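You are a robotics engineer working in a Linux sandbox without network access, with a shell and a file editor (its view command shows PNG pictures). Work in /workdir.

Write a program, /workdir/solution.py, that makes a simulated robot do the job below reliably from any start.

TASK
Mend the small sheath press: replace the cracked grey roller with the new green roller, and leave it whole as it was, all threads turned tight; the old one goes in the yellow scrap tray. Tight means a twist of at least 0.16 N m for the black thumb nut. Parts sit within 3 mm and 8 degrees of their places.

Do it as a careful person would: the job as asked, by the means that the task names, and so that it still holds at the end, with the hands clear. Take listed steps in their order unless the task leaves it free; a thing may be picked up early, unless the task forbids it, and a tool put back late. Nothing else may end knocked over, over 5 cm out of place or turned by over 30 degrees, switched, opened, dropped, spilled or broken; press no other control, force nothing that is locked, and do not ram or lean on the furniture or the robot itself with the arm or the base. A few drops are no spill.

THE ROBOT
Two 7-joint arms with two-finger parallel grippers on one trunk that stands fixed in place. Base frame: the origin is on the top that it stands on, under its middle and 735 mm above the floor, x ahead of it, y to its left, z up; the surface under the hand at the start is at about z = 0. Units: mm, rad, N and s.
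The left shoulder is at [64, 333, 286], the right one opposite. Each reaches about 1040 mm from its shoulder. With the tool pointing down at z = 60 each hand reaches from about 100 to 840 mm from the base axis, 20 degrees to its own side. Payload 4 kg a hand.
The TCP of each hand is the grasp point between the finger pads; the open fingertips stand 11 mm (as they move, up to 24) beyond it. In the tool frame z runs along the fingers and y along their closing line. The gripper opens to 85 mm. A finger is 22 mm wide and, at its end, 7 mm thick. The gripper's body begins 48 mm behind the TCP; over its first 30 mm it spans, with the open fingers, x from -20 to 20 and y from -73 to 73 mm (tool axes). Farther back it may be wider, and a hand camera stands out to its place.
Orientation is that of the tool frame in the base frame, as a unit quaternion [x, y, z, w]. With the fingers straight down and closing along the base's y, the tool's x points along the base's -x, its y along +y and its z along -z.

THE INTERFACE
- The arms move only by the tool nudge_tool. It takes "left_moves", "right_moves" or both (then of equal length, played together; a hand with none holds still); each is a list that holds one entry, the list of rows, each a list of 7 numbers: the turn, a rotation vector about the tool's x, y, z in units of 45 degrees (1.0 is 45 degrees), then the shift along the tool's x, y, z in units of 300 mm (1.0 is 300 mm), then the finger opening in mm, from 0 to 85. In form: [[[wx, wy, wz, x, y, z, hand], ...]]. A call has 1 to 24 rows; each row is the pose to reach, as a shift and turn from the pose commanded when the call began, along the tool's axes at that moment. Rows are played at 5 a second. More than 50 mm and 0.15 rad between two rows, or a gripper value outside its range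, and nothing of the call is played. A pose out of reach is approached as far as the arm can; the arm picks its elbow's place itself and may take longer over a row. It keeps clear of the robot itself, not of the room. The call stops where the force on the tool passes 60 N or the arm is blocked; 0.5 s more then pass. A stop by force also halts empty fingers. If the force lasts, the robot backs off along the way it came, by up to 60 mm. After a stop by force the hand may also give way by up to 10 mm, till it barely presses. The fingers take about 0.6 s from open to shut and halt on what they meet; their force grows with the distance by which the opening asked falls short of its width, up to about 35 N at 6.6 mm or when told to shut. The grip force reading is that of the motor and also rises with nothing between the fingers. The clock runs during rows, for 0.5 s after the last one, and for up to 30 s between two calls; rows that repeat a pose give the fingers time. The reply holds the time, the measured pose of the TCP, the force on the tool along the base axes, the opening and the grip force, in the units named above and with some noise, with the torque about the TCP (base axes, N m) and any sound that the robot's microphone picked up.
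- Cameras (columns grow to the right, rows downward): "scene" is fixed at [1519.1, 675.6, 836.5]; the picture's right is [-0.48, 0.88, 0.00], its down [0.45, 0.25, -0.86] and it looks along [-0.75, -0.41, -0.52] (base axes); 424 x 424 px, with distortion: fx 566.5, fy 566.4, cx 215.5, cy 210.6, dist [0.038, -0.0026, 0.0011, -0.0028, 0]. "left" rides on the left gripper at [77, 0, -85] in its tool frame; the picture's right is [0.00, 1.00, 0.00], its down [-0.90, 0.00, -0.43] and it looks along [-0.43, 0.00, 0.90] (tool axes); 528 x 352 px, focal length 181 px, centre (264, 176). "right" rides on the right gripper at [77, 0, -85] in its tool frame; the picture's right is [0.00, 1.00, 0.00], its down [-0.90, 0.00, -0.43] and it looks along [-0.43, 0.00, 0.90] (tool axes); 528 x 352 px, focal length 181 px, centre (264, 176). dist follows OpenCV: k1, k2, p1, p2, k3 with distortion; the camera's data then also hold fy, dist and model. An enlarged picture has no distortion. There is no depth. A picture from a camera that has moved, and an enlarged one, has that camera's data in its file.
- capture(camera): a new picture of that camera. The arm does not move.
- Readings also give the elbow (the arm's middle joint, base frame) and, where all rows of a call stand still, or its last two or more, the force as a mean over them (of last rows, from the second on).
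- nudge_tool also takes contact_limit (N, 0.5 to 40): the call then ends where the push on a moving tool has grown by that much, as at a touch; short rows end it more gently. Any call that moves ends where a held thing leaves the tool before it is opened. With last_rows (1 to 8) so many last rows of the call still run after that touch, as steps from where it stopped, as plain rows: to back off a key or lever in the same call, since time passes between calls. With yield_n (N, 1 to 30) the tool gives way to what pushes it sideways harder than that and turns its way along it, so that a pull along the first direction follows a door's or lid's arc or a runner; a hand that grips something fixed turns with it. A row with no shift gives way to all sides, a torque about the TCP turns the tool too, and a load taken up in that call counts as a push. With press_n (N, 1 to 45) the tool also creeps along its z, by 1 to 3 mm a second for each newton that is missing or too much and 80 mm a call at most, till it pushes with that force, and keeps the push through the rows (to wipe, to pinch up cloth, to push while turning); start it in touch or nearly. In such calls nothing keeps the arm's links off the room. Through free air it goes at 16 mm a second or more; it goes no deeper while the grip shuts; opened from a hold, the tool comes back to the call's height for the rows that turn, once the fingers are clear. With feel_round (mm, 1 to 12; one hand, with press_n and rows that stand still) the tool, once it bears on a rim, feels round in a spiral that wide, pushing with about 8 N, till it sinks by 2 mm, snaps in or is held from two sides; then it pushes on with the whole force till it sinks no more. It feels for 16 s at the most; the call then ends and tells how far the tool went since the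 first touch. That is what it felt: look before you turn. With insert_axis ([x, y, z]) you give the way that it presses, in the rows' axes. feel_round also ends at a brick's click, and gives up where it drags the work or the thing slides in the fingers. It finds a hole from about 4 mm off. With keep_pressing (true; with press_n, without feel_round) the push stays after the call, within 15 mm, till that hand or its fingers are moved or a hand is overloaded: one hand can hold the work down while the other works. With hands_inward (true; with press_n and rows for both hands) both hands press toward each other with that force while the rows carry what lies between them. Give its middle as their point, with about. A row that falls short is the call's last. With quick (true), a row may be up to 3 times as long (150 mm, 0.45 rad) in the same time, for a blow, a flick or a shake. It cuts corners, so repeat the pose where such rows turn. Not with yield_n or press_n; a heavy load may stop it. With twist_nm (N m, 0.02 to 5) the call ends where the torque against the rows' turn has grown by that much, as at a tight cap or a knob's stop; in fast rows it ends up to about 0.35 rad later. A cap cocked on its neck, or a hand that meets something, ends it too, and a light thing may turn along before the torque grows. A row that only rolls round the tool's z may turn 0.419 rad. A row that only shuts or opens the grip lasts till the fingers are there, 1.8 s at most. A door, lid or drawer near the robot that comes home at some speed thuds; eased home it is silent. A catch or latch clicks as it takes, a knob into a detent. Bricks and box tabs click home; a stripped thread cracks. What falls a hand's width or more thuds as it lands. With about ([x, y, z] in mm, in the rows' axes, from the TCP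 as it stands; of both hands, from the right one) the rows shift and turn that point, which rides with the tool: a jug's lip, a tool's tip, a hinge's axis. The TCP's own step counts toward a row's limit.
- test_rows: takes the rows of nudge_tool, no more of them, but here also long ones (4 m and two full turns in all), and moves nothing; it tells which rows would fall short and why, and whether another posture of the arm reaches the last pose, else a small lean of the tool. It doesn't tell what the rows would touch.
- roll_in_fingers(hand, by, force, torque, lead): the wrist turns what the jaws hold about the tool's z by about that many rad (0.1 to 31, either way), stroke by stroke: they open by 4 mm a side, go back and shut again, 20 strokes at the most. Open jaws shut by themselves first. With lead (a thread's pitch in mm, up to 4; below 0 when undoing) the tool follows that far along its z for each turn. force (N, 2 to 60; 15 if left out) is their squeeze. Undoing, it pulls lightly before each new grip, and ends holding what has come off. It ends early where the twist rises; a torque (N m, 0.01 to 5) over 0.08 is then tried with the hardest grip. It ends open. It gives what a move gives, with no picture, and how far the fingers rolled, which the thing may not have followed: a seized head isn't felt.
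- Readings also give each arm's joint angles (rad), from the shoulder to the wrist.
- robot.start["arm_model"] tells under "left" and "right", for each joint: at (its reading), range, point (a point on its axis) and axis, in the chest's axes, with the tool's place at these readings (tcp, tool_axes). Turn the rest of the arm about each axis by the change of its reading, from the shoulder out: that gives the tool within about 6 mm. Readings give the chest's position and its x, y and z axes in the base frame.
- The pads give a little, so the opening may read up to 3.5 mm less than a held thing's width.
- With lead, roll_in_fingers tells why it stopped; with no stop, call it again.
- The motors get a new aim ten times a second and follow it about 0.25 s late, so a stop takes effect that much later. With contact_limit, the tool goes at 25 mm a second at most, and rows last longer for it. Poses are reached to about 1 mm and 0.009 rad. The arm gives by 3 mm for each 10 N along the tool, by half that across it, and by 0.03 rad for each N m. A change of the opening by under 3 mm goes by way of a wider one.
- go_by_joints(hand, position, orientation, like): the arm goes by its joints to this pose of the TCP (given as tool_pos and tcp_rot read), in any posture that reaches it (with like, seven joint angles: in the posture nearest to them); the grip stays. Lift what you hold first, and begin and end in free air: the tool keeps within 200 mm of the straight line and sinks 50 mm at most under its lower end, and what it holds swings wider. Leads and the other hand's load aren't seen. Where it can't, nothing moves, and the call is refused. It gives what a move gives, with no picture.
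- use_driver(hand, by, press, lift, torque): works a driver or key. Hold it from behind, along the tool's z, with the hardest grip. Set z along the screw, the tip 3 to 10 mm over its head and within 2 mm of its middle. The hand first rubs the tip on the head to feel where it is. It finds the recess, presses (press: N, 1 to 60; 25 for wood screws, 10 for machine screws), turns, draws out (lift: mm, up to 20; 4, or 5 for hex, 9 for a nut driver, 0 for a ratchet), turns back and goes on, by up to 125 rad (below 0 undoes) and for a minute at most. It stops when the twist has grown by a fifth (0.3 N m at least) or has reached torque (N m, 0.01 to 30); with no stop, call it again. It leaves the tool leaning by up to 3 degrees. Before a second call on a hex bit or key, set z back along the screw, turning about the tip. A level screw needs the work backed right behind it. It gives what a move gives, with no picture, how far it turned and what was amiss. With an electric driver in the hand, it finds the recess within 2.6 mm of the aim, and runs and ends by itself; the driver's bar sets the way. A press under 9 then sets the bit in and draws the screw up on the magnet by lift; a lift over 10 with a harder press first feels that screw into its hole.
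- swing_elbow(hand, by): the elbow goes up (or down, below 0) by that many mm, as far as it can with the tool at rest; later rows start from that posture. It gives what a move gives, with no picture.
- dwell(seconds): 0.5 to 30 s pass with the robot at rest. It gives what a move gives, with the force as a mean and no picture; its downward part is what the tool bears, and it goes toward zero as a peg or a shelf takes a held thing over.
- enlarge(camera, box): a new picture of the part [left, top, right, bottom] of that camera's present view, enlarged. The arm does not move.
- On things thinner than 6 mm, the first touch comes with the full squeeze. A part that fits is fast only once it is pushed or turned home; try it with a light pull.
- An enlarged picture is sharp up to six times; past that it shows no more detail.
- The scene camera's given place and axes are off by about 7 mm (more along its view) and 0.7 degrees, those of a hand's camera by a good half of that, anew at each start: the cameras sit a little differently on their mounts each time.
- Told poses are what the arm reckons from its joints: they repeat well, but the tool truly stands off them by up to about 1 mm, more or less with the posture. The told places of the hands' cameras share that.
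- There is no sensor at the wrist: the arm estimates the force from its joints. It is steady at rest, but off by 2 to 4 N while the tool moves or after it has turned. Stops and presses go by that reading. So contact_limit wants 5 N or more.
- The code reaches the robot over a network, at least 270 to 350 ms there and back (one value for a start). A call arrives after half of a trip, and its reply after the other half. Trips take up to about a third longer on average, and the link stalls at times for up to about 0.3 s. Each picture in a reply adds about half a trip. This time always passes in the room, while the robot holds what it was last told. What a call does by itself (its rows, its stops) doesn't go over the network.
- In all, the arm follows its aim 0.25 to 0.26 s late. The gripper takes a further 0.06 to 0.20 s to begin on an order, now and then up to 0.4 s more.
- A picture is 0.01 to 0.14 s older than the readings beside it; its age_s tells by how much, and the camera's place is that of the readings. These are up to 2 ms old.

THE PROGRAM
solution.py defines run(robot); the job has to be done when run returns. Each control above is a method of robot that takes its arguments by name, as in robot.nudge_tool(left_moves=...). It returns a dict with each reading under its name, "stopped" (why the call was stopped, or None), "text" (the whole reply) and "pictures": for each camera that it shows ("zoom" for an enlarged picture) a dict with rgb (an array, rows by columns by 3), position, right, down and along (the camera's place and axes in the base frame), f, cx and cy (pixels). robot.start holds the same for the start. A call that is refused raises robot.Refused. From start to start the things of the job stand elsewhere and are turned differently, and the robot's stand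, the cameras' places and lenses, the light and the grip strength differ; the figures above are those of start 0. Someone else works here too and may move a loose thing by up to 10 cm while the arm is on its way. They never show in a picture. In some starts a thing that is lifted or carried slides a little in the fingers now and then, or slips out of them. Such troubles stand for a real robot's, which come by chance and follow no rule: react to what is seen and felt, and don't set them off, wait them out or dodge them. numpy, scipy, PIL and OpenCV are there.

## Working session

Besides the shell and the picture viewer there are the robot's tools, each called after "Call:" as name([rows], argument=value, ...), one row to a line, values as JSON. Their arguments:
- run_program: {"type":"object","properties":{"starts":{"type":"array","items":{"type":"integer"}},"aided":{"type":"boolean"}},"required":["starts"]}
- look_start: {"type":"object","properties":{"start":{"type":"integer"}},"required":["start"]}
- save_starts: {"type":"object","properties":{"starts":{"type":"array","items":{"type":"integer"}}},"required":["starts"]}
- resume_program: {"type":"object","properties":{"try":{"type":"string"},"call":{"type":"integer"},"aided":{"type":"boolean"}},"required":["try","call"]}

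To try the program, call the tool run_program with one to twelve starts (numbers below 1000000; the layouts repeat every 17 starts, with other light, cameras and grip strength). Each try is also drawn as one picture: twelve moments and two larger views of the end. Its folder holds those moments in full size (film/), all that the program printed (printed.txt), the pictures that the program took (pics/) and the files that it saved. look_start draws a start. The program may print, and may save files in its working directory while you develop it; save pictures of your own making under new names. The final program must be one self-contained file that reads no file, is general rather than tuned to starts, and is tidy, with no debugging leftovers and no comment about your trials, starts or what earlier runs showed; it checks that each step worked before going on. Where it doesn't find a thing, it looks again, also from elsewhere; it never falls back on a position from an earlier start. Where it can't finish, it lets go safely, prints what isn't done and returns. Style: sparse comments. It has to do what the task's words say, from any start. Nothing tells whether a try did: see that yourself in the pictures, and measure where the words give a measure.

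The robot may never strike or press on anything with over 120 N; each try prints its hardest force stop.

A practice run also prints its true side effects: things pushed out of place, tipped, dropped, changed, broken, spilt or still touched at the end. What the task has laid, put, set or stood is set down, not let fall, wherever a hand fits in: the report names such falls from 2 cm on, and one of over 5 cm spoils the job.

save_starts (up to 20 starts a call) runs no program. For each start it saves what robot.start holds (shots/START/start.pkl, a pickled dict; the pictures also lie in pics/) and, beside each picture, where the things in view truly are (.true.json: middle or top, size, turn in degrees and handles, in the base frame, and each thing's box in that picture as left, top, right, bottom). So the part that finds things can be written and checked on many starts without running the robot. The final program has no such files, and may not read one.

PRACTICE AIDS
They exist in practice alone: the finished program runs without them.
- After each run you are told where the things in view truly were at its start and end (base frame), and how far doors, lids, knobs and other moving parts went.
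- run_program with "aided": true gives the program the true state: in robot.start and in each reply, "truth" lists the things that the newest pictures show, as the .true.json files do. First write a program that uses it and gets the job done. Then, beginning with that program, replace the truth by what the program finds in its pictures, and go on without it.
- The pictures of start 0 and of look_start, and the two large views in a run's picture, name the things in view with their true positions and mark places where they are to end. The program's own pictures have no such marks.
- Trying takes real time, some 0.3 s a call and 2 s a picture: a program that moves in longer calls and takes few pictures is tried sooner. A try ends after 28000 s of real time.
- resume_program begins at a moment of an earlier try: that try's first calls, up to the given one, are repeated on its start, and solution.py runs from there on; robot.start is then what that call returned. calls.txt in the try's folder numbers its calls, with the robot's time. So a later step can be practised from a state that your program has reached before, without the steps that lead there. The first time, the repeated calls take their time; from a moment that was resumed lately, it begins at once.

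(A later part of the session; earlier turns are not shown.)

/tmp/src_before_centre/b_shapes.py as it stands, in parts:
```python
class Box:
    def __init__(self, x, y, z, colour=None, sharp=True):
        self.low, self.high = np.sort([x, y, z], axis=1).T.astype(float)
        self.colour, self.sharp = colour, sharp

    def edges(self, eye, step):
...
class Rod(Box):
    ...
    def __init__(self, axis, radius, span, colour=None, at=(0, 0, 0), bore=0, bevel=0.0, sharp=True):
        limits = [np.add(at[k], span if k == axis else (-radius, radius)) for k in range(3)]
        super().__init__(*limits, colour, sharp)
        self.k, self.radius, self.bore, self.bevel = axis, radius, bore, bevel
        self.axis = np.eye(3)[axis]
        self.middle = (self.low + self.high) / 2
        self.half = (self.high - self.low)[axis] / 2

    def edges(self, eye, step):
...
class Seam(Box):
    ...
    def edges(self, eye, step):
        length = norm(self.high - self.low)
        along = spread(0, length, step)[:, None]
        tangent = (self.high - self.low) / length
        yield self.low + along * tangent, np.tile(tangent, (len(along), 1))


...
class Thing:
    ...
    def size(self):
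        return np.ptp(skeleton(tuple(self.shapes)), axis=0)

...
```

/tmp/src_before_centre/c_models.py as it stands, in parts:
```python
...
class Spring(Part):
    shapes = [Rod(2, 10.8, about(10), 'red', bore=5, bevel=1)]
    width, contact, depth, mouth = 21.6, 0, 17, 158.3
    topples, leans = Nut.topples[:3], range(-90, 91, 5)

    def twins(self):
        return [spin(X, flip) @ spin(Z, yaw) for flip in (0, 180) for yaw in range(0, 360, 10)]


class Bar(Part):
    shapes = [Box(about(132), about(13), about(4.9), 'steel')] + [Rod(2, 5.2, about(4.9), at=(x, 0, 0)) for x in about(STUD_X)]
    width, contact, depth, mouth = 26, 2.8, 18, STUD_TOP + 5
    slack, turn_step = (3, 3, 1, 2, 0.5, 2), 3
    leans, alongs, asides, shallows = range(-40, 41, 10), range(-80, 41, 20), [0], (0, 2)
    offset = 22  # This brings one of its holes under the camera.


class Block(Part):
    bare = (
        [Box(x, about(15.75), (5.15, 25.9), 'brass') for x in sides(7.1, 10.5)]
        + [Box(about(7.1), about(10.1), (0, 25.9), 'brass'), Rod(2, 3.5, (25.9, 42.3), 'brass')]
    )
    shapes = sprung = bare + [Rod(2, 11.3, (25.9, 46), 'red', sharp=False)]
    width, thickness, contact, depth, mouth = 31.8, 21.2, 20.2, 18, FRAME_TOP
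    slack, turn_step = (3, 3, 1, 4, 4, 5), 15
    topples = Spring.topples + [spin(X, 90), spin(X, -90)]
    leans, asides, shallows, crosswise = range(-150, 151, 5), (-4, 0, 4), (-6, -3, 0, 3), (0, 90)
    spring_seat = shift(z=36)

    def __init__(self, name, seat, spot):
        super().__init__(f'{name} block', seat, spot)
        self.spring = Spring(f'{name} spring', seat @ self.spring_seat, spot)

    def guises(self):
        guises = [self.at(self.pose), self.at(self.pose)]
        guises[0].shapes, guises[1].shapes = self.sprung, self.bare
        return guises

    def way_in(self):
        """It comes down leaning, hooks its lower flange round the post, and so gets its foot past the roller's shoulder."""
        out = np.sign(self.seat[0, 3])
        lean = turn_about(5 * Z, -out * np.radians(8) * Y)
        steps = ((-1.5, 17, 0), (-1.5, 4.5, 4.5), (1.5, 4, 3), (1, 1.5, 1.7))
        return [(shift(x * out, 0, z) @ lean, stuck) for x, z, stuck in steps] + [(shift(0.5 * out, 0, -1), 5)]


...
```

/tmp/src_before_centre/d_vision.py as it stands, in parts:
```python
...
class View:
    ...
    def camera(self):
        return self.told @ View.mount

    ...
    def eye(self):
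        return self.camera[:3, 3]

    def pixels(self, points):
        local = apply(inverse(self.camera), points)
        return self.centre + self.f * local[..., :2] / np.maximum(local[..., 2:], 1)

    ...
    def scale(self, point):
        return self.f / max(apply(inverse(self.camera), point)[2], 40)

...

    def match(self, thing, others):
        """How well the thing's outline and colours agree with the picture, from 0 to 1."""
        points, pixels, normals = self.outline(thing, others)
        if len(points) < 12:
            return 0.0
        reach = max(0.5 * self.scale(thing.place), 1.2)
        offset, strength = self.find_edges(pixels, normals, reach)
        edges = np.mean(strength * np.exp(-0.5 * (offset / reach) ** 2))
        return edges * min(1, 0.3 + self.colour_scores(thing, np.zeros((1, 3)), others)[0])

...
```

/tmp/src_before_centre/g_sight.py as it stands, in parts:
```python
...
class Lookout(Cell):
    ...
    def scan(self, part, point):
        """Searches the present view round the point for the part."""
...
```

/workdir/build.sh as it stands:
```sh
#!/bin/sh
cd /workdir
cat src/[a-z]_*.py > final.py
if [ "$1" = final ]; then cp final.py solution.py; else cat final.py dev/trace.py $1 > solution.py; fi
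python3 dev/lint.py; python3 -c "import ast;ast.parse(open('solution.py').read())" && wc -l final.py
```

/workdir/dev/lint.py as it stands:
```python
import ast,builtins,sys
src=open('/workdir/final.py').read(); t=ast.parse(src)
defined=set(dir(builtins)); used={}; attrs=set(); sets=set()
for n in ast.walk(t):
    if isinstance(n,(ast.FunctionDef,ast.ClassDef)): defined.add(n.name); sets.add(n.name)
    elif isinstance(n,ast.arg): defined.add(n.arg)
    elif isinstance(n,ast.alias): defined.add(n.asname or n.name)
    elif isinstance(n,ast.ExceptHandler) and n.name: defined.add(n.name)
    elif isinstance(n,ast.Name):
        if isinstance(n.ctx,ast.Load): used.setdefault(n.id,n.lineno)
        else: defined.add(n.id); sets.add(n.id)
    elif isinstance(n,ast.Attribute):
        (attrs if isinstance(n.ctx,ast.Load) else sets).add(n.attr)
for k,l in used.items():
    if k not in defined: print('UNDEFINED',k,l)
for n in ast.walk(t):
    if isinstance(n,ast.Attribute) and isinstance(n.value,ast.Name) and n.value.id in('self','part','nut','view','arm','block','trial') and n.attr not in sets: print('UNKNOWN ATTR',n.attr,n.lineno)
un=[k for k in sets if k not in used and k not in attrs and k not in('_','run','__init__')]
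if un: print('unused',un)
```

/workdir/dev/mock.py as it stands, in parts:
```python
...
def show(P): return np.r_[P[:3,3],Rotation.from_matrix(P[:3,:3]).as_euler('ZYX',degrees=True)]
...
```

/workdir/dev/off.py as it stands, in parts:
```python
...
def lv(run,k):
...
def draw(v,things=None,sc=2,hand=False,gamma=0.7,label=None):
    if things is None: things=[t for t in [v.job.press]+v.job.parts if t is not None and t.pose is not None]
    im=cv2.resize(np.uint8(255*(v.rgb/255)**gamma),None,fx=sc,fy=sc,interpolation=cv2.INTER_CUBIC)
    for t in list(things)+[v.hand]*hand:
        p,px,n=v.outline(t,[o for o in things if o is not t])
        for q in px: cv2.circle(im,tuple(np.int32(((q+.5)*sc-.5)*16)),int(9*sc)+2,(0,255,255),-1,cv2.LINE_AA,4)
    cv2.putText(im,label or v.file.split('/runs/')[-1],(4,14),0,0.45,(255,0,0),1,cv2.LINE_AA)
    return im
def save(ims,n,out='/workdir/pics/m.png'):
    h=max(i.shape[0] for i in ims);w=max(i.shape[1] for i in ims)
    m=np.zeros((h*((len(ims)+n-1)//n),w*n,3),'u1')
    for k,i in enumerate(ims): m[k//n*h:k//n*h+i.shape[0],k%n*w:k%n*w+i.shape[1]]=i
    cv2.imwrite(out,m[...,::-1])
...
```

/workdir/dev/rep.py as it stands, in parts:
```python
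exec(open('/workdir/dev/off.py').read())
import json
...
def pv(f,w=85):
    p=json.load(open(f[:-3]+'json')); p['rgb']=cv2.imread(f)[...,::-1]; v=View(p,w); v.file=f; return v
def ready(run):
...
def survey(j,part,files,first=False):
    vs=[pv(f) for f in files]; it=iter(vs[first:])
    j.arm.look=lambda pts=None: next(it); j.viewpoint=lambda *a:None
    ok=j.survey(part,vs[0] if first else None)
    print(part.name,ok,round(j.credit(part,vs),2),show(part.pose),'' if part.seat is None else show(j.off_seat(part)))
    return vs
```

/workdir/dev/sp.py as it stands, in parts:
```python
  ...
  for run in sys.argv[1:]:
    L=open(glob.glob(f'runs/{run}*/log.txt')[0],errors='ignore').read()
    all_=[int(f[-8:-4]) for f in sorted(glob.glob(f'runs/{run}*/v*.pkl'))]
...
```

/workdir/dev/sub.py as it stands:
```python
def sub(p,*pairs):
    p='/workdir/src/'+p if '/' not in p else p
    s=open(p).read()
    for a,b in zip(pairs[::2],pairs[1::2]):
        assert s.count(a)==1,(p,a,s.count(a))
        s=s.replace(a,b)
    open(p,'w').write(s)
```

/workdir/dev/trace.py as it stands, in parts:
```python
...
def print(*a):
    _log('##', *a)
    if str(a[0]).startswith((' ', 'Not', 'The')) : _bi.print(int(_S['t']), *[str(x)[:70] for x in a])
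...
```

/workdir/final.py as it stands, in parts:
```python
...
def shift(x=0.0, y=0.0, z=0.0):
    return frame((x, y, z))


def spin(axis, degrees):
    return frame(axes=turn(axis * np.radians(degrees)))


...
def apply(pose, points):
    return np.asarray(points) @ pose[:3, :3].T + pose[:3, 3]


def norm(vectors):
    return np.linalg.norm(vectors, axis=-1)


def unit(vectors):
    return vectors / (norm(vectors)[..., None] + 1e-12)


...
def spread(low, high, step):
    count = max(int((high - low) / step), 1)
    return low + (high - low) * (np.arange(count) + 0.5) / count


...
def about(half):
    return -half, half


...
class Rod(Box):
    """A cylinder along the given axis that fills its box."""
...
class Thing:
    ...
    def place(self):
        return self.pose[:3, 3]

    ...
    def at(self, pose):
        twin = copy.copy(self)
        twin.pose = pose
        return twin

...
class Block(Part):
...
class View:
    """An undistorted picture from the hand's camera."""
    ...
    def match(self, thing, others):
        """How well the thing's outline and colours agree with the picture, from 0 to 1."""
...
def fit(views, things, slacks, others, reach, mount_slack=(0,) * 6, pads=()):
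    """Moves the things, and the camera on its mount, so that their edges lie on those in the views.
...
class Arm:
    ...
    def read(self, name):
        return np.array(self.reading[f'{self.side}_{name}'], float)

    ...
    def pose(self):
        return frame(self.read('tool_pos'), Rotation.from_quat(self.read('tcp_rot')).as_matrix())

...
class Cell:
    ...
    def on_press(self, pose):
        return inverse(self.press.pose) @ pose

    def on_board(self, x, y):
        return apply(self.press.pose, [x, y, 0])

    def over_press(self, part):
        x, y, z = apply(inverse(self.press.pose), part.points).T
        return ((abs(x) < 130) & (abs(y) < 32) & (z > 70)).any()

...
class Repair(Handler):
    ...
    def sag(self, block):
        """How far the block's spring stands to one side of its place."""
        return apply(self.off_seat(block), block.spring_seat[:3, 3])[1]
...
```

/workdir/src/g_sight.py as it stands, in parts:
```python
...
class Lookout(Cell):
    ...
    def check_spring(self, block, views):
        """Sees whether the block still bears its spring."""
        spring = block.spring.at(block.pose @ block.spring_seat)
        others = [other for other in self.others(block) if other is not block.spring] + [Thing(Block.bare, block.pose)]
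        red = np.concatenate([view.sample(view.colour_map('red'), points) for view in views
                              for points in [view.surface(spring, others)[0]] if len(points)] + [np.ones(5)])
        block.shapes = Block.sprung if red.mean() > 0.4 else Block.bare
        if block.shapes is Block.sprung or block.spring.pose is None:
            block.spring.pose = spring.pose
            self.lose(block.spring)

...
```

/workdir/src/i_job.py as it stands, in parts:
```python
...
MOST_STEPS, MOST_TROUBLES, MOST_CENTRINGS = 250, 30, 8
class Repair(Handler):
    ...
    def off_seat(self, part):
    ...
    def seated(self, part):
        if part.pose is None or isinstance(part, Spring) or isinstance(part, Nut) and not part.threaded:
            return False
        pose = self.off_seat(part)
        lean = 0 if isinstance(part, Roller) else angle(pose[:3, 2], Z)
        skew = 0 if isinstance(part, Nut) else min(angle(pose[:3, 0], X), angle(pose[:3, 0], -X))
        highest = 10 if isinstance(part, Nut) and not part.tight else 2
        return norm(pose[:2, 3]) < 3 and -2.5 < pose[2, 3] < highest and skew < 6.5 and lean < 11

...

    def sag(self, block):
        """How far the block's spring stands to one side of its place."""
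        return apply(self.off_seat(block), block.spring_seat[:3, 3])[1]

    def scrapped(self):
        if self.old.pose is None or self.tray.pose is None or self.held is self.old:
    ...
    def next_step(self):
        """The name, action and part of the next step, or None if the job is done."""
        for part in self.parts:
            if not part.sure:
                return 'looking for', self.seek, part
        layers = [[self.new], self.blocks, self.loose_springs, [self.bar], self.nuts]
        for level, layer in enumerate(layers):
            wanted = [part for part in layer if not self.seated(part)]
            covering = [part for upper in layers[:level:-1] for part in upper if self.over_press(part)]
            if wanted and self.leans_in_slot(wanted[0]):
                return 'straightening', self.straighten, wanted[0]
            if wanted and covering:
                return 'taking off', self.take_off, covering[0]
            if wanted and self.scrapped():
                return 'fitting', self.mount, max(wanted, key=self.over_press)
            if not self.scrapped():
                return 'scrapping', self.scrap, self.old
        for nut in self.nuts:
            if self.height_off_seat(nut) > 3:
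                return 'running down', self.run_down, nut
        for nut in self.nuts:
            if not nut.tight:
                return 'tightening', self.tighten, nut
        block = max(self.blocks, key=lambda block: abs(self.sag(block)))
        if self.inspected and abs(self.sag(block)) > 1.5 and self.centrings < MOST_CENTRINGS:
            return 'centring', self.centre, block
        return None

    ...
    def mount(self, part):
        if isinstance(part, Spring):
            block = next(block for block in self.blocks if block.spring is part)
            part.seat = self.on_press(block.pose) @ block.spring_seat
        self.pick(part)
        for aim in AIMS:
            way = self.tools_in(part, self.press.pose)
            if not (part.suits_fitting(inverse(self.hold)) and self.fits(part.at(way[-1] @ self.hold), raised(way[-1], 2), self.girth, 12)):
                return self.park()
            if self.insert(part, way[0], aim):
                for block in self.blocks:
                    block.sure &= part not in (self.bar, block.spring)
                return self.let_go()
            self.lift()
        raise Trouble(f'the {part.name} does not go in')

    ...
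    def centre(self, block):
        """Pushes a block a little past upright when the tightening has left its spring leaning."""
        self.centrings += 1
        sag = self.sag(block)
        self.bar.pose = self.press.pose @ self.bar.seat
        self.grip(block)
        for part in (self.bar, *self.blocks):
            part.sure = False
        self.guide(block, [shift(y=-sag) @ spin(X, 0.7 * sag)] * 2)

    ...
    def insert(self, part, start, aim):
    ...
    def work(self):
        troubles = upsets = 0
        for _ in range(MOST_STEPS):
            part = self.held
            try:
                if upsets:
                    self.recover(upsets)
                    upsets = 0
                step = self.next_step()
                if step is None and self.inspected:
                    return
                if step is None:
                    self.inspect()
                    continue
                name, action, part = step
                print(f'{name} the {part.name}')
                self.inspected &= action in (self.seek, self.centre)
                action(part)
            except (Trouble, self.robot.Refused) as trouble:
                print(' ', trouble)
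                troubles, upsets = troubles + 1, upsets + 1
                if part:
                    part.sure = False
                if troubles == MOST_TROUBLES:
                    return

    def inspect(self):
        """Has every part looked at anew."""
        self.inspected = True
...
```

View /workdir/pics/m.png

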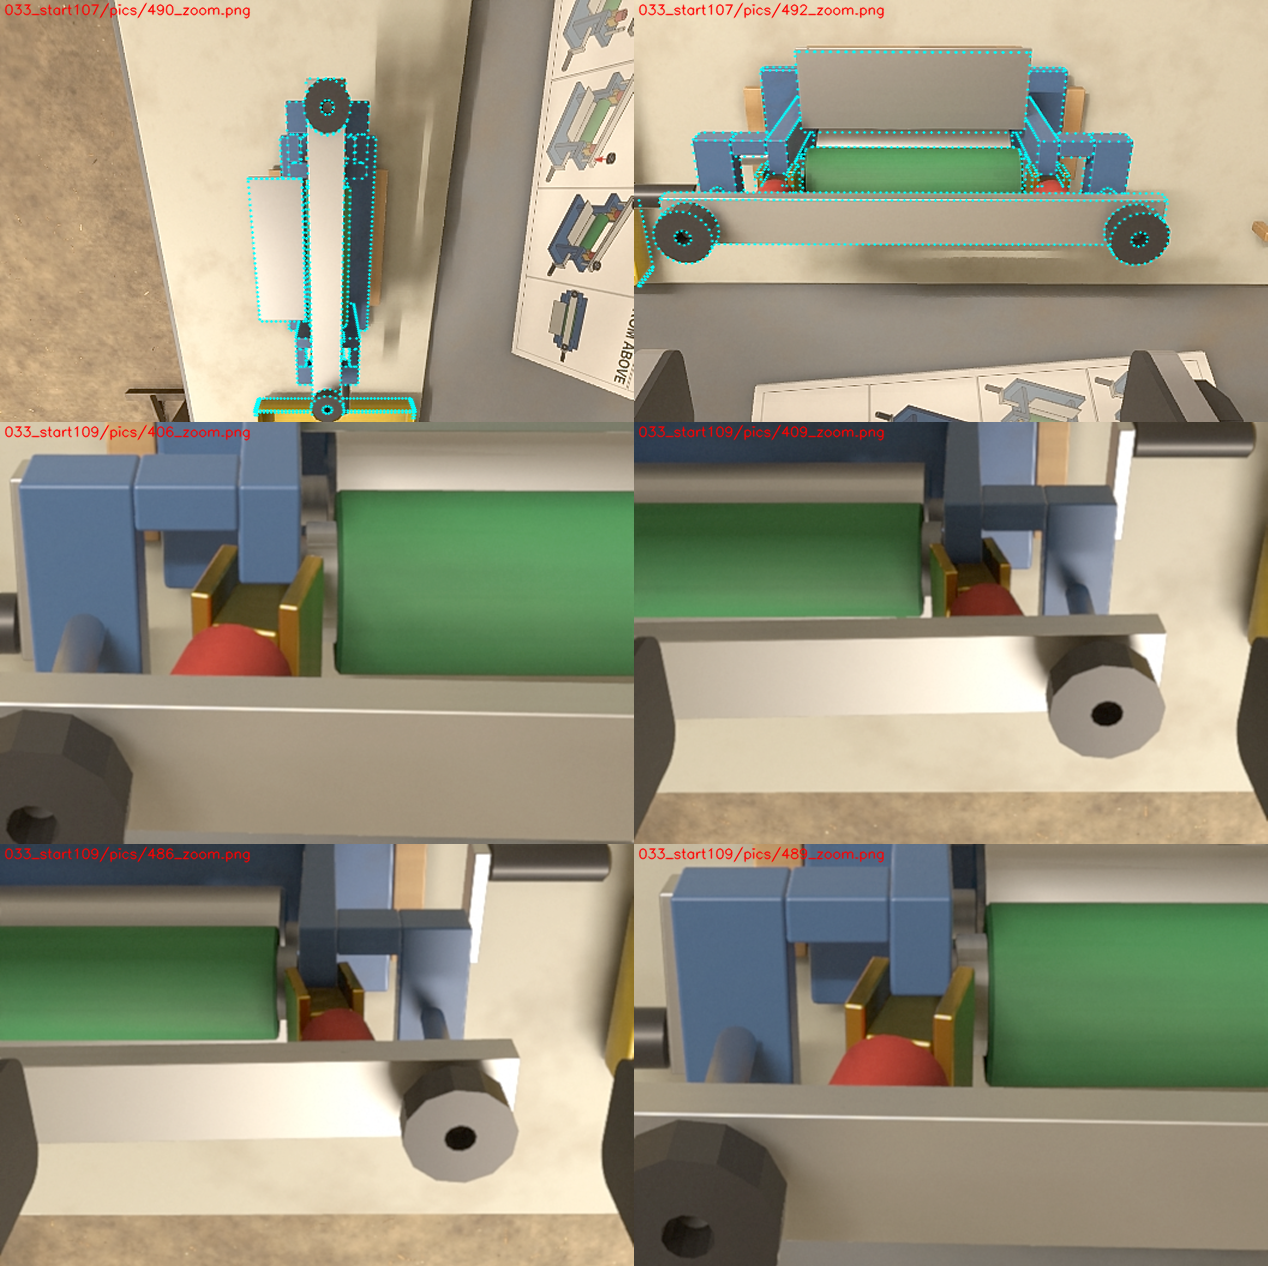

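```bash
cd /workdir; python3 seq.py 033_start101 1350 1840; echo; python3 seq.py 033_start104 1300 1720
```

```text
 ROLL .....[470 c436 1413s x699 y193 f974].[472 c438 1417s x705 y164 f1084].[474 c440 1424s x509 y194 f1078]..[477 c443 1431s x508 y180 f649].[479 c445 1434s x665 y180 f649]..[482 c448 1441s x665 y192 f1084].[484 c450 1446s x456 y185 f1078].. ROLL .....[494 c459 1492s x468 y185 f767].[496 c461 1497s x472 y205 f715].[498 c463 1502s x686 y185 f1078].. ROLL .....[507 c472 1544s x702 y182 f746].[509 c474 1549s x706 y203 f752].[511 c476 1553s x466 y193 f1037].[513 c478 1557s x472 y205 f718].[516 c480 1563s x702 y182 f740].[518 c482 1568s x706 y203 f748].[520 c484 1572s x637 y192 f302].[522 c486 1576s x600 y182 f502].[524 c488 1581s x509 y194 f1078]..[527 c491 1588s x507 y180 f645].[529 c493 1591s x664 y181 f640]..[532 c496 1598s x663 y194 f1084]..[535 c499 1606s x588 y157 f636]..[538 c502 1613s x593 y209 f628].[540 c504 1619s x323 y188 f366].[542 c506 1623s x279 y250 f419].[544 c508 1634s x307 y181 f568].[546 c510 1638s x271 y244 f522].[548 c512 1644s x664 y185 f1084].........[559 c522 1662s x665 y180 f649]..[562 c525 1669s x665 y194 f1078].[564 c527 1672s x625 y203 f346].[566 c529 1677s x588 y188 f501].[568 c531 1683s x456 y185 f1078].. ROLL .....[577 c540 1706s x466 y194 f1043].[579 c542 1710s x475 y164 f1084].[581 c544 1715s x685 y183 f1084].. ROLL .....[591 c553 1739s x702 y182 f746].[593 c555 1744s x706 y204 f752].[595 c557 1748s x466 y193 f1060].[597 c559 1752s x472 y205 f715].[599 c561 1755s x698 y197 f900].[601 c563 1760s x706 y164 f1084].[603 c565 1764s x625 y201 f344].[605 c567 1769s x588 y186 f502]..[608 c570 1778s x509 y194 f1078]..[611 c573 1785s x508 y180 f643]..[614 c576 1793s x664 y194 f1084]..[617 c579 1800s x664 y179 f640].[619 c581 1803s x588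 y157 f636]..[622 c584 1811s x594 y209 f632].[624 c586 1816s x323 y189 f368].[626 c588 1820s x273 y101 f364].[629 c590 1832s x308 y181 f563].[631 c592 1836s x270 y244 f519].

 ROLL .....[431 c397 1360s x693 y186 f1010].[433 c399 1363s x708 y159 f1078]..[436 c402 1371s x505 y180 f684]..[439 c405 1378s x511 y188 f1084]..[442 c408 1386s x660 y179 f684]..[445 c411 1393s x665 y188 f1084].[447 c413 1398s x449 y181 f1078].. ROLL ......[458 c423 1442s x458 y188 f1078].[460 c425 1446s x468 y206 f757].[462 c427 1451s x679 y181 f1078].. ROLL .....[471 c436 1491s x693 y187 f1026].[473 c438 1495s x707 y158 f1078].[475 c440 1500s x458 y189 f1078].[477 c442 1503s x467 y206 f757].[480 c444 1508s x693 y186 f1026].[482 c446 1512s x707 y158 f1084].[484 c448 1515s x609 y186 f445].[486 c450 1520s x586 y190 f526]..[489 c453 1530s x511 y189 f1078]..[492 c456 1537s x505 y181 f682]..[495 c459 1545s x666 y189 f1078]..[498 c462 1552s x660 y182 f682].[500 c464 1554s x585 y158 f677]..[503 c467 1561s x595 y203 f667].[505 c469 1567s x316 y184 f399].[507 c471 1570s x270 y103 f383].[509 c473 1582s x302 y178 f604].[511 c475 1586s x267 y106 f445].[514 c477 1591s x505 y182 f1078].........[524 c487 1607s x504 y179 f684]..[527 c490 1614s x510 y188 f1078].[529 c492 1618s x609 y185 f444].[531 c494 1623s x584 y191 f530].[533 c496 1629s x449 y181 f1078].. ROLL .....[542 c505 1652s x463 y176 f845].[544 c507 1658s x468 y206 f757].[546 c509 1662s x679 y180 f1084].. ROLL .....[556 c518 1685s x693 y185 f1026].[558 c520 1689s x707 y156 f1084].[560 c522 1693s x458 y188 f1078].[562 c524 1697s x469 y205 f757].[564 c526 1702s x693 y185 f1026].[566 c528 1706s x704 y203 f795].[568 c530 1711s x609 y185 f446].[570 c532 1716s x583 y190 f527]
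```

```bash
cd /workdir; cat >> dev/rep.py <<'E'
def nominal(j):
    j.old.pose=shift(265,169,36)@spin(Z,90); j.tray.pose=shift(265,169,12)
    for p in (j.new,j.bar,*j.blocks,*j.nuts): p.pose=j.press.pose@p.seat
E
cat > /tmp/g.py <<'E'
exec(open('/workdir/dev/rep.py').read())
ims=[]
j,P=ready('033_start101'); nominal(j)
for p,ks in ((j.blocks[0],(474,477)),(j.blocks[1],(479,482)),(j.bar,(520,522)),(j.blocks[0],(524,527)),(j.blocks[1],(529,532)),(j.blocks[1],(559,562)),(j.bar,(603,605)),(j.blocks[0],(608,611)),(j.blocks[1],(614,617))):
    vs=survey(j,p,[P[k] for k in ks])
    if ks[0] in (529,614):
        for v in vs: v.job=j; ims.append(draw(v,[p],sc=1.2))
j,P=ready('033_start104'); nominal(j)
for p,ks in ((j.blocks[0],(436,439)),(j.blocks[1],(442,445)),(j.bar,(484,486)),(j.blocks[0],(489,492)),(j.blocks[1],(495,498)),(j.blocks[0],(524,527))):
    vs=survey(j,p,[P[k] for k in ks])
    if ks[0] in (489,):
        for v in vs: v.job=j; ims.append(draw(v,[p],sc=1.2))
save(ims,2)
E
python3 /tmp/g.py
```

```text
press [580.49 179.39  11.92   0.05   0.    -0.  ] mount [ 0.77  1.47  9.01  0.02  0.32 -0.36]
near block True 0.85 [502.73 179.5  117.63  -0.28  -0.46  -3.07] [ 0.23  0.18 -0.09 -0.33 -0.46 -3.07]
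far block True 0.83 [657.9  179.78 117.71  -0.01  -0.06  -1.77] [-0.59  0.32 -0.01 -0.06 -0.06 -1.77]
top bar True 0.83 [580.31 180.37 168.12   0.01  -0.02  -5.56] [-0.18  0.98 -0.8  -0.04 -0.02 -5.56]
near block True 0.84 [502.88 179.62 117.31   0.31  -0.24  -3.84] [ 0.39  0.3  -0.41  0.27 -0.24 -3.84]
far block True 0.79 [658.13 182.57 117.06  -1.06   0.13   2.22] [-0.36  3.11 -0.66 -1.11  0.13  2.22]
far block True 0.84 [658.04 179.24 117.64   0.31   0.34  -4.96] [-0.45 -0.22 -0.08  0.26  0.34 -4.96]
top bar True 0.88 [580.14 179.93 167.65  -0.06  -0.28  -3.21] [-0.35  0.54 -1.27 -0.11 -0.28 -3.21]
near block True 0.85 [502.99 180.08 117.85  -0.62  -0.05  -1.71] [ 0.5   0.76  0.13 -0.67 -0.05 -1.71]
far block True 0.83 [658.45 180.58 117.95  -0.95  -0.09  -0.22] [-0.04  1.12  0.23 -1.   -0.09 -0.22]
press [580.27 178.23  11.49  -0.05   0.    -0.  ] mount [-0.33 -2.53 -5.93  0.46  0.03 -0.25]
near block True 0.83 [503.14 177.81 117.26   0.01  -0.28  -4.37] [ 0.88 -0.49 -0.03  0.06 -0.28 -4.37]
far block True 0.82 [658.33 178.18 117.43  -0.39  -0.04  -3.44] [ 0.06  0.02  0.14 -0.34 -0.04 -3.44]
top bar True 0.9 [579.72 178.83 166.66  -0.15  -0.17  -4.86] [-0.55  0.6  -1.83 -0.09 -0.17 -4.86]
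near block True 0.81 [503.08 181.86 116.79   0.09  -0.36   3.58] [ 0.81  3.56 -0.5   0.15 -0.36  3.58]
far block True 0.82 [658.47 178.21 117.09  -0.18  -0.18  -3.27] [ 0.2   0.05 -0.2  -0.12 -0.18 -3.27]
near block True 0.8 [503.25 177.87 117.36   0.34  -0.21  -4.59] [ 0.98 -0.43  0.07  0.4  -0.21 -4.59]
```

View /workdir/pics/m.png

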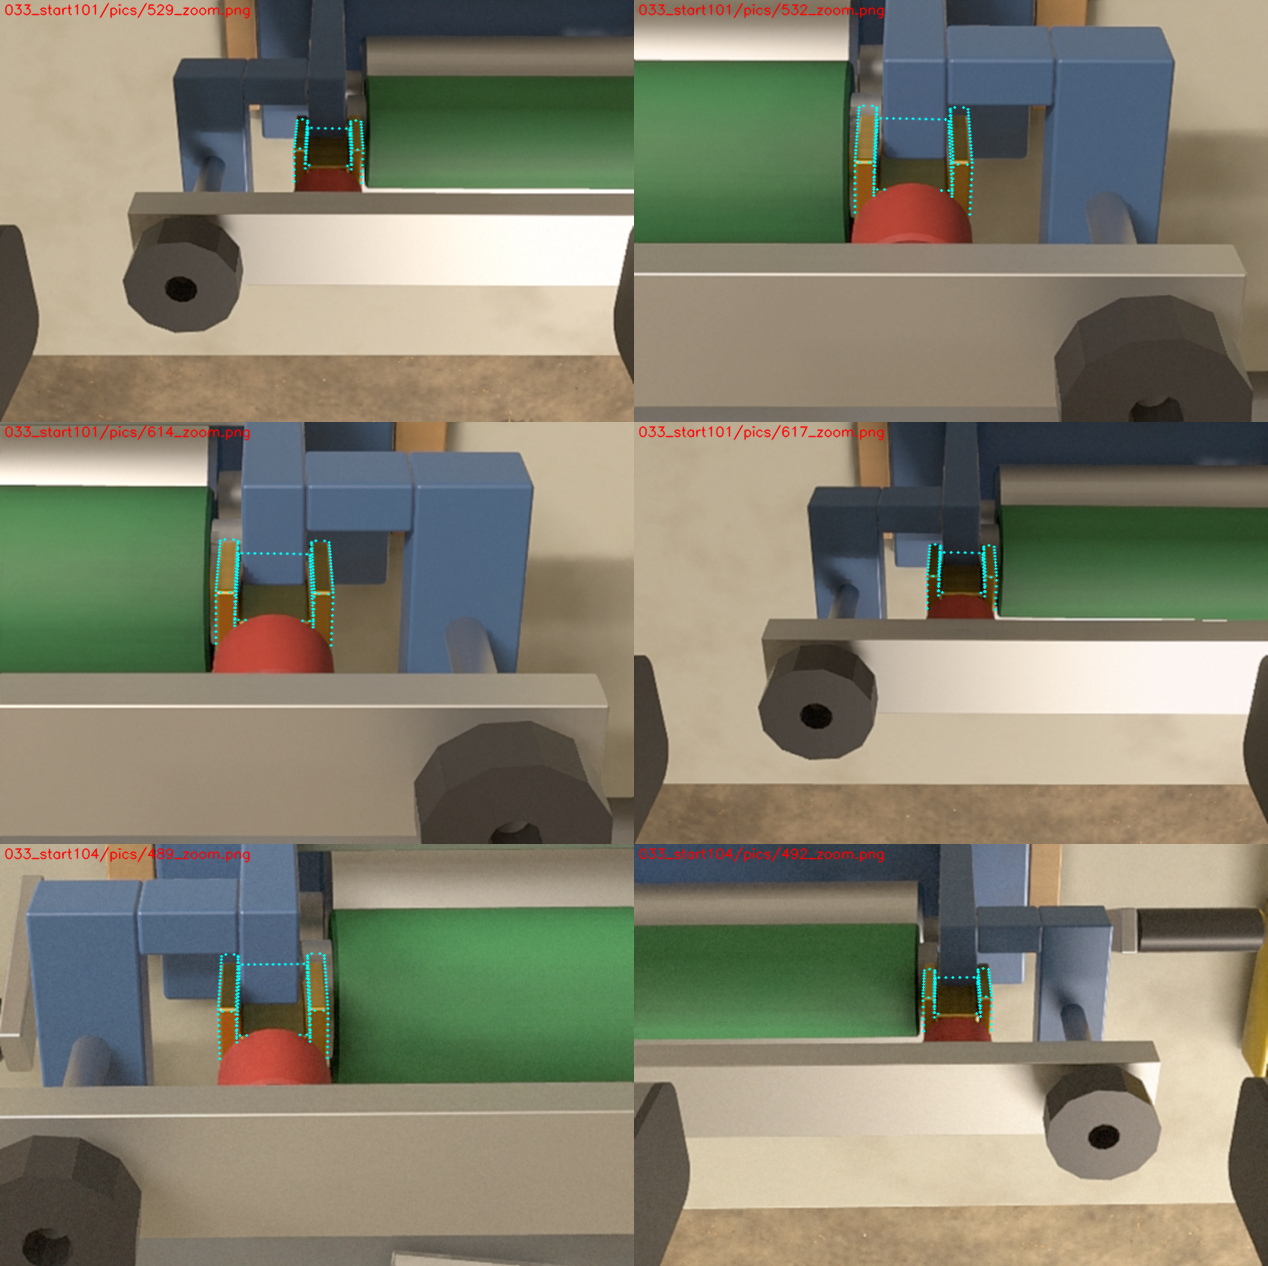

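```bash
cd /workdir; cat dev/sp.py; cat > /tmp/g.py <<'E'
exec(open('/workdir/dev/off.py').read())
import re
rows=[]
for run in sorted(glob.glob('/workdir/runs/022_*'))+sorted(glob.glob('/workdir/runs/03[12]_*')):
    name=run.split('/')[-1]
    L=[l.split() for l in open(run+'/log.txt',errors='ignore') if ' survey ' in l and 'block True' in l]
    ks=sorted(int(f[-8:-4]) for f in glob.glob(run+'/v*.pkl'))
    for l in L[-4:]:
        k=int(l[2]); k0=ks[ks.index(k)-1]
        vs=[lv(name+'/../'+name,k0) if 0 else None]
        def load(k):
            import glob as G
            old=G.glob; G.glob=lambda p:[f'{run}/v{k:04d}.pkl']
            try: return lv(name,k)
            finally: G.glob=old
        vs=[load(k0),load(k)]; j=vs[1].job; b=vs[1].part[l[3]+' block']
        if not j.over_press(j.bar): continue
        it=iter(vs); j.look=lambda *a:next(it); j.travel=lambda *a:None; j.viewpoint=lambda *a:None
        j.survey(b)
        sp=b.spring.at(b.pose@b.spring_seat)
        others=[o for o in j.others(b) if o is not b.spring]+[Thing(Block.bare,b.pose)]
        out=[j.sag(b)]
        for start in (b.pose@b.spring_seat,):
          for R in (10.8,11.3):
            sp=Thing([Rod(2,R,about(10),'red',bevel=1)],start)
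            fit(vs,[sp],[(1.5,1.5,0.7,2,1,0)],others,2)
            out.append(j.on_press(sp.pose)[1,3])
        t=min([t for t in vs[1].d['truth'] if 'spring' in t['name']] or [None],key=lambda t:abs(t['centre'][0]-b.place[0]) if t else 0)
        if t: rows.append(out+[t['centre'][1]-178.5]); print(name,k,np.array(rows[-1]),round(vs[0].match(sp,others),2),round(vs[1].match(sp,others),2))
r=np.array(rows); e=r[:,:-1]-r[:,-1:]; print(e.mean(0),e.std(0),abs(e).max(0))
E
python3 /tmp/g.py
```

```text
exec(open('dev/off.py').read())
import re
def measure(run, ks, name):
    vs=[lv(run,k) for k in ks]
    j=vs[-1].job; block=vs[-1].part[name]
    P0=j.press.pose.copy()
    others=[p for p in j.parts if p.pose is not None]
    for v in vs:
        pr=j.press.at(P0.copy())
        fit([v],[pr],[(1.5,1.5,0.3,0,0,0.05)],others,1.5)
        v.told=P0@inverse(pr.pose)@v.told
    b=Thing(Block.bare,block.pose.copy()); s=Thing([Rod(2,10.8,about(10),'red',bevel=1)],block.pose@shift(z=36))
    rest=[j.press]+[p for p in others if p is not block]
    for r in (2,1):
        fit(vs,[b],[(2,2,1,4,4,3)],rest+[s],r)
    s.pose=b.pose@shift(z=36)
    for r in (2,1): fit(vs,[s],[(1.5,1.5,0.1,0.1,0.1,0)],rest+[b],r)
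    ob=show(inverse(block.seat)@inverse(P0)@b.pose); os_=(inverse(block.seat@shift(z=36))@inverse(P0)@s.pose)[:3,3]
    t=min([x for x in vs[-1].d['truth'] if 'spring' in x['name']],key=lambda x:norm(x['centre']-s.place))
    print(run,name[:4],'block',ob,'spring',os_,'d',round(norm(os_),2),'true',t['centre'],t['tilt'])
import os
N=int(os.environ.get('N',2))
if __name__=='__main__':
  for run in sys.argv[1:]:
    L=open(glob.glob(f'runs/{run}*/log.txt')[0],errors='ignore').read()
    all_=[int(f[-8:-4]) for f in sorted(glob.glob(f'runs/{run}*/v*.pkl'))]
    for k,name in re.findall(r'survey (\d+) (\w+ block)',L)[-N:]:
        i=all_.index(int(k))
        measure(run,all_[i-1:i+1],name)
022_start10 420 [-1.89 -2.09 -2.47 -2.5 ] 0.81 0.91
022_start10 426 [-1.8  -2.57 -2.47 -2.5 ] 0.73 0.9
022_start10 469 [-1.77 -1.87 -2.37 -2.5 ] 0.77 0.89
022_start10 475 [-1.66 -1.52 -2.3  -2.5 ] 0.82 0.89
022_start11 398 [-2.21 -2.18 -2.67 -2.5 ] 0.84 0.73
022_start11 404 [-1.88 -1.89 -2.52 -2.5 ] 0.77 0.92
022_start11 448 [-2.29 -2.17 -2.74 -2.5 ] 0.63 0.92
022_start11 454 [-2.54 -2.55 -3.18 -2.5 ] 0.77 0.91
022_start12 371 [1.39 2.47 2.19 2.5 ] 0.94 0.72
022_start12 377 [1.24 2.2  1.95 2.5 ] 0.92 0.85
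022_start12 421 [1.33 2.46 2.18 2.5 ] 0.94 0.85
022_start12 427 [1.25 2.56 2.33 2.5 ] 0.93 0.73
022_start13 386 [-1.79 -1.81 -2.47 -2.5 ] 0.88 0.91
022_start13 392 [-1.77 -1.92 -2.67 -2.5 ] 0.78 0.91
022_start13 435 [-1.39 -0.96 -2.03 -2.5 ] 0.9 0.87
022_start13 441 [-1.55 -1.19 -1.85 -1.5 ] 0.87 0.95
022_start14 390 [2.48 3.29 3.23 2.5 ] 0.9 0.86
022_start14 396 [1.77 3.   2.9  2.5 ] 0.9 0.83
022_start14 440 [1.09 2.37 2.23 2.5 ] 0.92 0.85
022_start14 446 [1.78 2.58 2.27 2.5 ] 0.9 0.79
022_start15 402 [2.07 3.08 2.65 2.5 ] 0.71 0.9
022_start15 407 [1.61 2.68 2.35 2.5 ] 0.93 0.86
022_start15 450 [1.92 3.28 2.89 2.5 ] 0.9 0.88
022_start15 455 [1.79 3.02 2.57 2.5 ] 0.76 0.89
022_start16 508 [-2.23 -2.16 -3.09 -2.5 ] 0.88 0.8
022_start16 514 [-2.23 -2.22 -2.85 -2.5 ] 0.93 0.77
022_start16 558 [-2.14 -2.14 -2.99 -2.5 ] 0.85 0.9
022_start16 564 [-2.18 -2.1  -3.04 -2.5 ] 0.82 0.91
022_start2 405 [-2.03 -2.01 -2.75 -2.5 ] 0.76 0.92
022_start2 411 [-2.22 -2.16 -2.84 -2.5 ] 0.77 0.93
022_start2 455 [-1.4  -1.5  -2.16 -2.5 ] 0.87 0.93
022_start2 461 [-1.69 -1.66 -2.17 -2.5 ] 0.81 0.92
022_start4 488 [2.37 3.57 3.02 2.5 ] 0.86 0.89
022_start4 517 [1.84 2.47 2.21 2.5 ] 0.84 0.91
022_start4 565 [1.76 3.05 2.65 2.5 ] 0.86 0.9
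022_start4 570 [2.03 2.93 2.34 2.5 ] 0.92 0.81
022_start8 479 [1.77 3.38 2.53 2.5 ] 0.88 0.93
022_start8 485 [2.01 2.88 2.76 2.5 ] 0.84 0.89
022_start8 528 [2.03 3.68 2.98 2.5 ] 0.88 0.68
022_start8 534 [1.77 3.41 2.66 2.5 ] 0.87 0.81
031_start16 77 [-1.42 -1.31 -1.82 -1.5 ] 0.85 0.9
031_start16 87 [-2.32 -1.94 -2.89 -2.5 ] 0.87 0.91
031_start16 101 [-1.09 -0.62 -1.77 -1.5 ] 0.92 0.82
031_start16 111 [-1.43 -1.25 -1.9  -1.5 ] 0.8 0.94
032_start16 18 [-1.74 -1.91 -2.66 -2.5 ] 0.88 0.89
032_start16 24 [-2.18 -1.95 -2.96 -2.5 ] 0.69 0.91
032_start16 53 [0.97 1.55 0.8  0.5 ] 0.93 0.87
032_start16 64 [-0.12  0.26 -0.53 -0.5 ] 0.82 0.94
[-0.04  0.49 -0.07] [0.68 0.38 0.33] [1.41 1.54 0.73]
```

```bash
cd /workdir; python3 - <<'E'
exec(open('dev/sub.py').read())
sub('b_shapes.py',
"        self.colour, self.sharp = colour, sharp\n", "        self.middle, self.size = (self.low + self.high) / 2, self.high - self.low\n        self.colour, self.sharp = colour, sharp\n",
"""        self.axis = np.eye(3)[axis]
        self.middle = (self.low + self.high) / 2
        self.half = (self.high - self.low)[axis] / 2
""", """        self.axis, self.half = np.eye(3)[axis], self.size[axis] / 2
""",
"""        length = norm(self.high - self.low)
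        along = spread(0, length, step)[:, None]
        tangent = (self.high - self.low) / length
""", """        along, tangent = spread(0, norm(self.size), step)[:, None], unit(self.size)
""")
sub('c_models.py',
"Rod(2, 10.8, about(10), 'red', bore=5, bevel=1)", "Rod(2, 11.2, about(10), 'red', bore=5, bevel=1)",
"""    offset = 22  # This brings one of its holes under the camera.
""", """    offset = 22  # This brings one of its holes under the camera.

    def way_in(self):
        \"\"\"It may come to rest high on a leaning block.\"\"\"
        return [super().way_in()[0], (shift(z=-1.5), 11)]
""",
"    spring_seat = shift(z=36)\n", "    spring_seat, sag = shift(z=36), 0\n")
sub('d_vision.py',
"""    def match(self, thing, others):
""", """    def doubles(self, thing, others):
        \"\"\"Whether another thing of the same make is known to show in the very same place.\"\"\"
        mine = thing.shapes[0]
        here = apply(thing.pose, mine.middle)
        alike = [apply(other.pose, shape.middle) for other in others for shape in other.shapes
                 if shape.colour == mine.colour and norm(shape.size - mine.size) < 1]
        return any(norm(self.pixels(place) - self.pixels(here)) < 8 * self.scale(here) for place in alike)

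    def match(self, thing, others):
""",
"        if len(points) < 12:\n            return 0.0", "        if len(points) < 12 or self.doubles(thing, others):\n            return 0.0")
sub('g_sight.py',
'''        """Sees whether the block still bears its spring."""''', '''        """Sees whether the block still bears its spring, and how far that sags to one side of the press."""''',
"""        block.shapes = Block.sprung if red.mean() > 0.4 else Block.bare
""", """        block.shapes = Block.sprung if red.mean() > 0.4 else Block.bare
        fit(views, [spring], [(1.5, 1.5, 0.7, 2, 1, 0)], others, 2)
        block.sag = self.on_press(spring.pose)[1, 3]
""")
sub('i_job.py',
'''    def sag(self, block):
        """How far the block's spring stands to one side of its place."""
        return apply(self.off_seat(block), block.spring_seat[:3, 3])[1]

''', '',
"""        block = max(self.blocks, key=lambda block: abs(self.sag(block)))
        if self.inspected and abs(self.sag(block)) > 1.5""", """        block = max(self.blocks, key=lambda block: abs(block.sag))
        if self.inspected and abs(block.sag) > 1.5""",
"        sag = self.sag(block)\n", "",
"[shift(y=-sag) @ spin(X, 0.7 * sag)] * 2", "[shift(y=-0.7 * block.sag) @ spin(X, 0.5 * block.sag)] * 2",
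"norm(pose[:2, 3]) < 3 and -2.5 < pose[2, 3] < highest", "norm(pose[:2, 3]) < 5 and -4 < pose[2, 3] < highest",
"""            if self.insert(part, way[0], aim):
                for block in self.blocks:
                    block.sure &= part not in (self.bar, block.spring)
                return""", """            for block in self.blocks:
                block.sure &= part not in (self.bar, block.spring)
            if self.insert(part, way[0], aim):
                return""",
"""                if troubles == MOST_TROUBLES:
                    return
""", """                if troubles == MOST_TROUBLES:
                    return
                if troubles % 3 == 0:
                    self.inspect()
""")
E
cat > /tmp/g.py <<'E'
exec(open('/workdir/dev/rep.py').read())
j,P=ready('033_start105'); nominal(j)
n=j.nuts[0]; n.threaded=False; j.nuts[1].pose=shift(441,329,20); j.nuts[1].threaded=False
n.pose=shift(441,329,20)
survey(j,n,[P[k] for k in (401,403)])
f=j.nuts[1]; n.pose=None
survey(j,f,[P[k] for k in (401,403)])
# scan replay on the overview: zooms are crops of it
ov=pv(P[393])
j.arm.look=lambda pts=None: ov
j.survey=lambda part,zoom: (print('  would survey',show(part.pose)),False)[1]
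n.sure=False
j.scan(n,j.on_board(-185,150))
for r,S in (('033_start101',((0,(608,611)),(1,(614,617)),(1,(529,532)))),):
    j,P=ready(r); nominal(j)
    for b,ks in S: survey(j,j.blocks[b],[P[k] for k in ks]); print('sag',j.blocks[b].sag)
E
python3 /tmp/g.py; python3 seq.py 033_start110 800 1100
```

```text
press [580.06 178.46  11.3   -0.04   0.    -0.  ] mount [-0.26 -3.77  5.17  0.24 -0.05 -0.04]
near nut False 0.0 [441. 329.  20.   0.   0.   0.] [ -24.15  150.46 -161.6     0.04   -0.      0.  ]
far nut True 0.86 [441.03 328.48  19.88 149.91   0.47  -0.02] [-254.12  149.93 -161.72  149.94    0.47   -0.02]
  would survey [305.7  349.89  17.73  20.02  -1.7   -0.51]
  would survey [425.36 171.32  26.15 100.14  89.33  -0.4 ]
press [580.49 179.39  11.92   0.05   0.    -0.  ] mount [ 0.77  1.47  9.01  0.02  0.32 -0.36]
near block True 0.85 [503.   180.11 117.84  -0.63  -0.09  -1.64] [ 0.51  0.79  0.12 -0.68 -0.09 -1.64]
sag 2.39065293035614
far block True 0.83 [658.45 180.68 118.13  -0.92  -0.06   0.18] [-0.04  1.22  0.41 -0.97 -0.06  0.18]
sag 2.140072187481678
far block True 0.82 [658.08 180.23 117.45  -1.13   0.16  -1.83] [-0.41  0.77 -0.27 -1.18  0.16 -1.83]
sag 3.010393398622
.[269 c245 809s x584 y329 f1078]....[274 c250 817s x590 y328 f884].[276 c252 820s x635 y181 f868][277 c253 821s x684 y180 f896]............[291 c266 837s x661 y187 f1084].[293 c268 841s x665 y187 f1078].[295 c270 846s x782 y333 f244]....[300 c275 855s x789 y333 f187][301 c276 855s x794 y332 f524].[303 c278 859s x608 y185 f188][304 c279 859s x698 y183 f524][305 c280 860s x680 y179 f802]........[315 c289 872s x606 y183 f184][316 c290 873s x699 y182 f524][317 c291 873s x680 y180 f789]........[326 c300 885s x606 y180 f182][327 c301 885s x702 y182 f522][328 c302 886s x680 y180 f795]........[337 c311 898s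 x605 y179 f181][338 c312 899s x703 y183 f524][339 c313 899s x681 y180 f786]........[348 c322 911s x607 y180 f181][349 c323 912s x705 y184 f524][350 c324 912s x680 y180 f786].......[359 c332 924s x609 y179 f181][360 c333 924s x707 y182 f524].[362 c335 928s x759 y333 f181].[364 c337 930s x776 y332 f181][365 c338 930s x777 y332 f524].....[371 c344 938s x761 y333 f239]..[374 c347 942s x753 y338 f316].[376 c349 946s x698 y277 f524].[378 c351 958s x781 y334 f245]....[384 c356 966s x788 y333 f187][385 c357 966s x793 y333 f524].[387 c359 970s x608 y184 f188][388 c360 970s x699 y183 f522][389 c361 971s x680 y179 f805]........[398 c370 983s x607 y184 f184][399 c371 984s x699 y183 f522][400 c372 984s x680 y180 f782]........[409 c381 995s x605 y180 f182][410 c382 995s x701 y183 f522][411 c383 996s x680 y179 f786]........[420 c392 1008s x605 y178 f181][421 c393 1009s x703 y182 f522][422 c394 1009s x680 y180 f795].........[433 c404 1022s x607 y178 f181][434 c405 1023s x704 y181 f522][435 c406 1024s x680 y180 f795].........[445 c416 1038s x612 y178 f181][446 c417 1038s x712 y181 f522].[448 c419 1042s x751 y335 f181].[450 c421 1044s x769 y334 f181][451 c422 1044s x773 y334 f527].....[457 c428 1052s x753 y333 f237]..[460 c431 1055s x751 y338 f318].[462 c433 1059s x696 y277 f524].[465 c435 1071s x780 y334 f242].[467 c437 1073s x771 y327 f241].[469 c439 1074s x766 y324 f242].[471 c441 1076s x757 y324 f242]....[476 c446 1084s x758 y324 f187][477 c447 1085s x763 y324 f522].[479 c449 1088s x601 y183 f203][480 c450 1089s x698 y182 f600][481 c451 1090s x680 y179 f922].......
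```

```bash
cd /workdir; cat > /tmp/g.py <<'E'
exec(open('/workdir/dev/rep.py').read())
j,P=ready('033_start110'); nominal(j)
j.old.pose=shift(264,162,36)@spin(Z,90)
j.nuts[0].pose=shift(395,329,20); j.nuts[1].pose=shift(441,329,20); j.bar.pose=shift(695,333,17)
import os
pickle.dump(dict(mount=View.mount,white=View.white,press=j.press.pose,parts={p.name:p.pose for p in j.parts},held=None,hold=None,threaded=[False]*2,tight=[False]*2,laid=True,bare=[False]*2,hints={p.name:p.hint for p in j.parts}),open('/workdir/runs/033_start110/v0268.pkl','wb'))
E
python3 /tmp/g.py; python3 mkresume.py 033_start110 268; ./build.sh dev/resume.py
```

```text
press [579.3  178.49  11.49  -0.06  -0.    -0.  ] mount [-0.18 -1.83 -0.86 -0.11  0.03  0.29]
1672 final.py
```

Call:
resume_program(try="033_start110", call=268, aided=true)

```text
start 110: the program ran to its end; ended at 4932 s after 1601 calls; force stops 0; side effects: none; picture: runs/034_start110/film.png
truly, at the start (base frame, mm): green roller middle [900.0, 227.0, 32.0], turned -143.0 degrees; brass bearing block middle [658.0, 178.0, 138.0], turned 180.0 degrees; red rubber spring middle [657.0, 177.0, 153.0], turned 180.0 degrees; brass bearing block middle [502.0, 178.0, 138.0], turned -180.0 degrees; red rubber spring middle [503.0, 177.0, 153.0], turned 179.0 degrees; top bar middle [580.0, 178.0, 168.0], turned 180.0 degrees; black thumb nut middle [695.0, 179.0, 182.0], turned -180.0 degrees; black thumb nut middle [465.0, 179.0, 182.0], turned -180.0 degrees; cracked grey roller middle [580.0, 179.0, 108.0], turned -180.0 degrees; mangle scrap top [265.0, 169.0, 16.0], turned 180.0 degrees; sheath press leaflet middle [701.0, -100.0, 133.0], turned 176.0 degrees; yellow scrap tray middle [265.0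, 168.0, 27.0], turned 180.0 degrees; small sheath press crank middle [567.0, 178.0, 66.0], turned to 0.7 degrees (shut 0.0, open 360.0); small sheath press middle [580.0, 191.0, 98.0], turned -180.0 degrees; repair work board middle [565.0, 211.0, 17.0], turned -180.0 degrees
truly, at the end (base frame, mm): green roller middle [580.0, 179.0, 108.0], turned 180.0 degrees; brass bearing block middle [658.0, 179.0, 139.0], turned -180.0 degrees; red rubber spring middle [658.0, 179.0, 154.0], turned 162.0 degrees; brass bearing block middle [502.0, 178.0, 139.0], turned 180.0 degrees; red rubber spring middle [502.0, 179.0, 154.0], turned 162.0 degrees; top bar middle [580.0, 178.0, 169.0], turned 180.0 degrees; black thumb nut middle [695.0, 179.0, 182.0], turned 29.0 degrees; black thumb nut middle [465.0, 179.0, 182.0], turned -105.0 degrees; cracked grey roller middle [264.0, 162.0, 36.0], turned -90.0 degrees; mangle scrap top [265.0, 168.0, 16.0], turned -180.0 degrees; small sheath press crank middle [566.0, 180.0, 69.0], turned to -134.7 degrees (shut 0.0, open 360.0); small sheath press middle [580.0, 191.0, 98.0], turned -180.0 degrees; repair work board middle [565.0, 211.0, 17.0], turned 180.0 degrees; yellow scrap tray middle [265.0, 168.0, 27.0], turned -180.0 degrees; sheath press leaflet middle [701.0, -100.0, 133.0], turned 176.0 degrees
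truly, parts that move: small sheath press crank turns from 0 (shut) to 360 (open) degrees: 0.7 at the start, -381 to 0.7 on the way, -134.7 at the end
1732   the near block was not found
1918   the near block was not found
2124   the near block was not found
2320   the near block was not found
2523   the near block was not found
2682   the near block was not found
2905   the near block was not found
3047   the near block was not found
3232   the near block was not found
3802   the fingers missed the top bar
4931 The press is mended.
```

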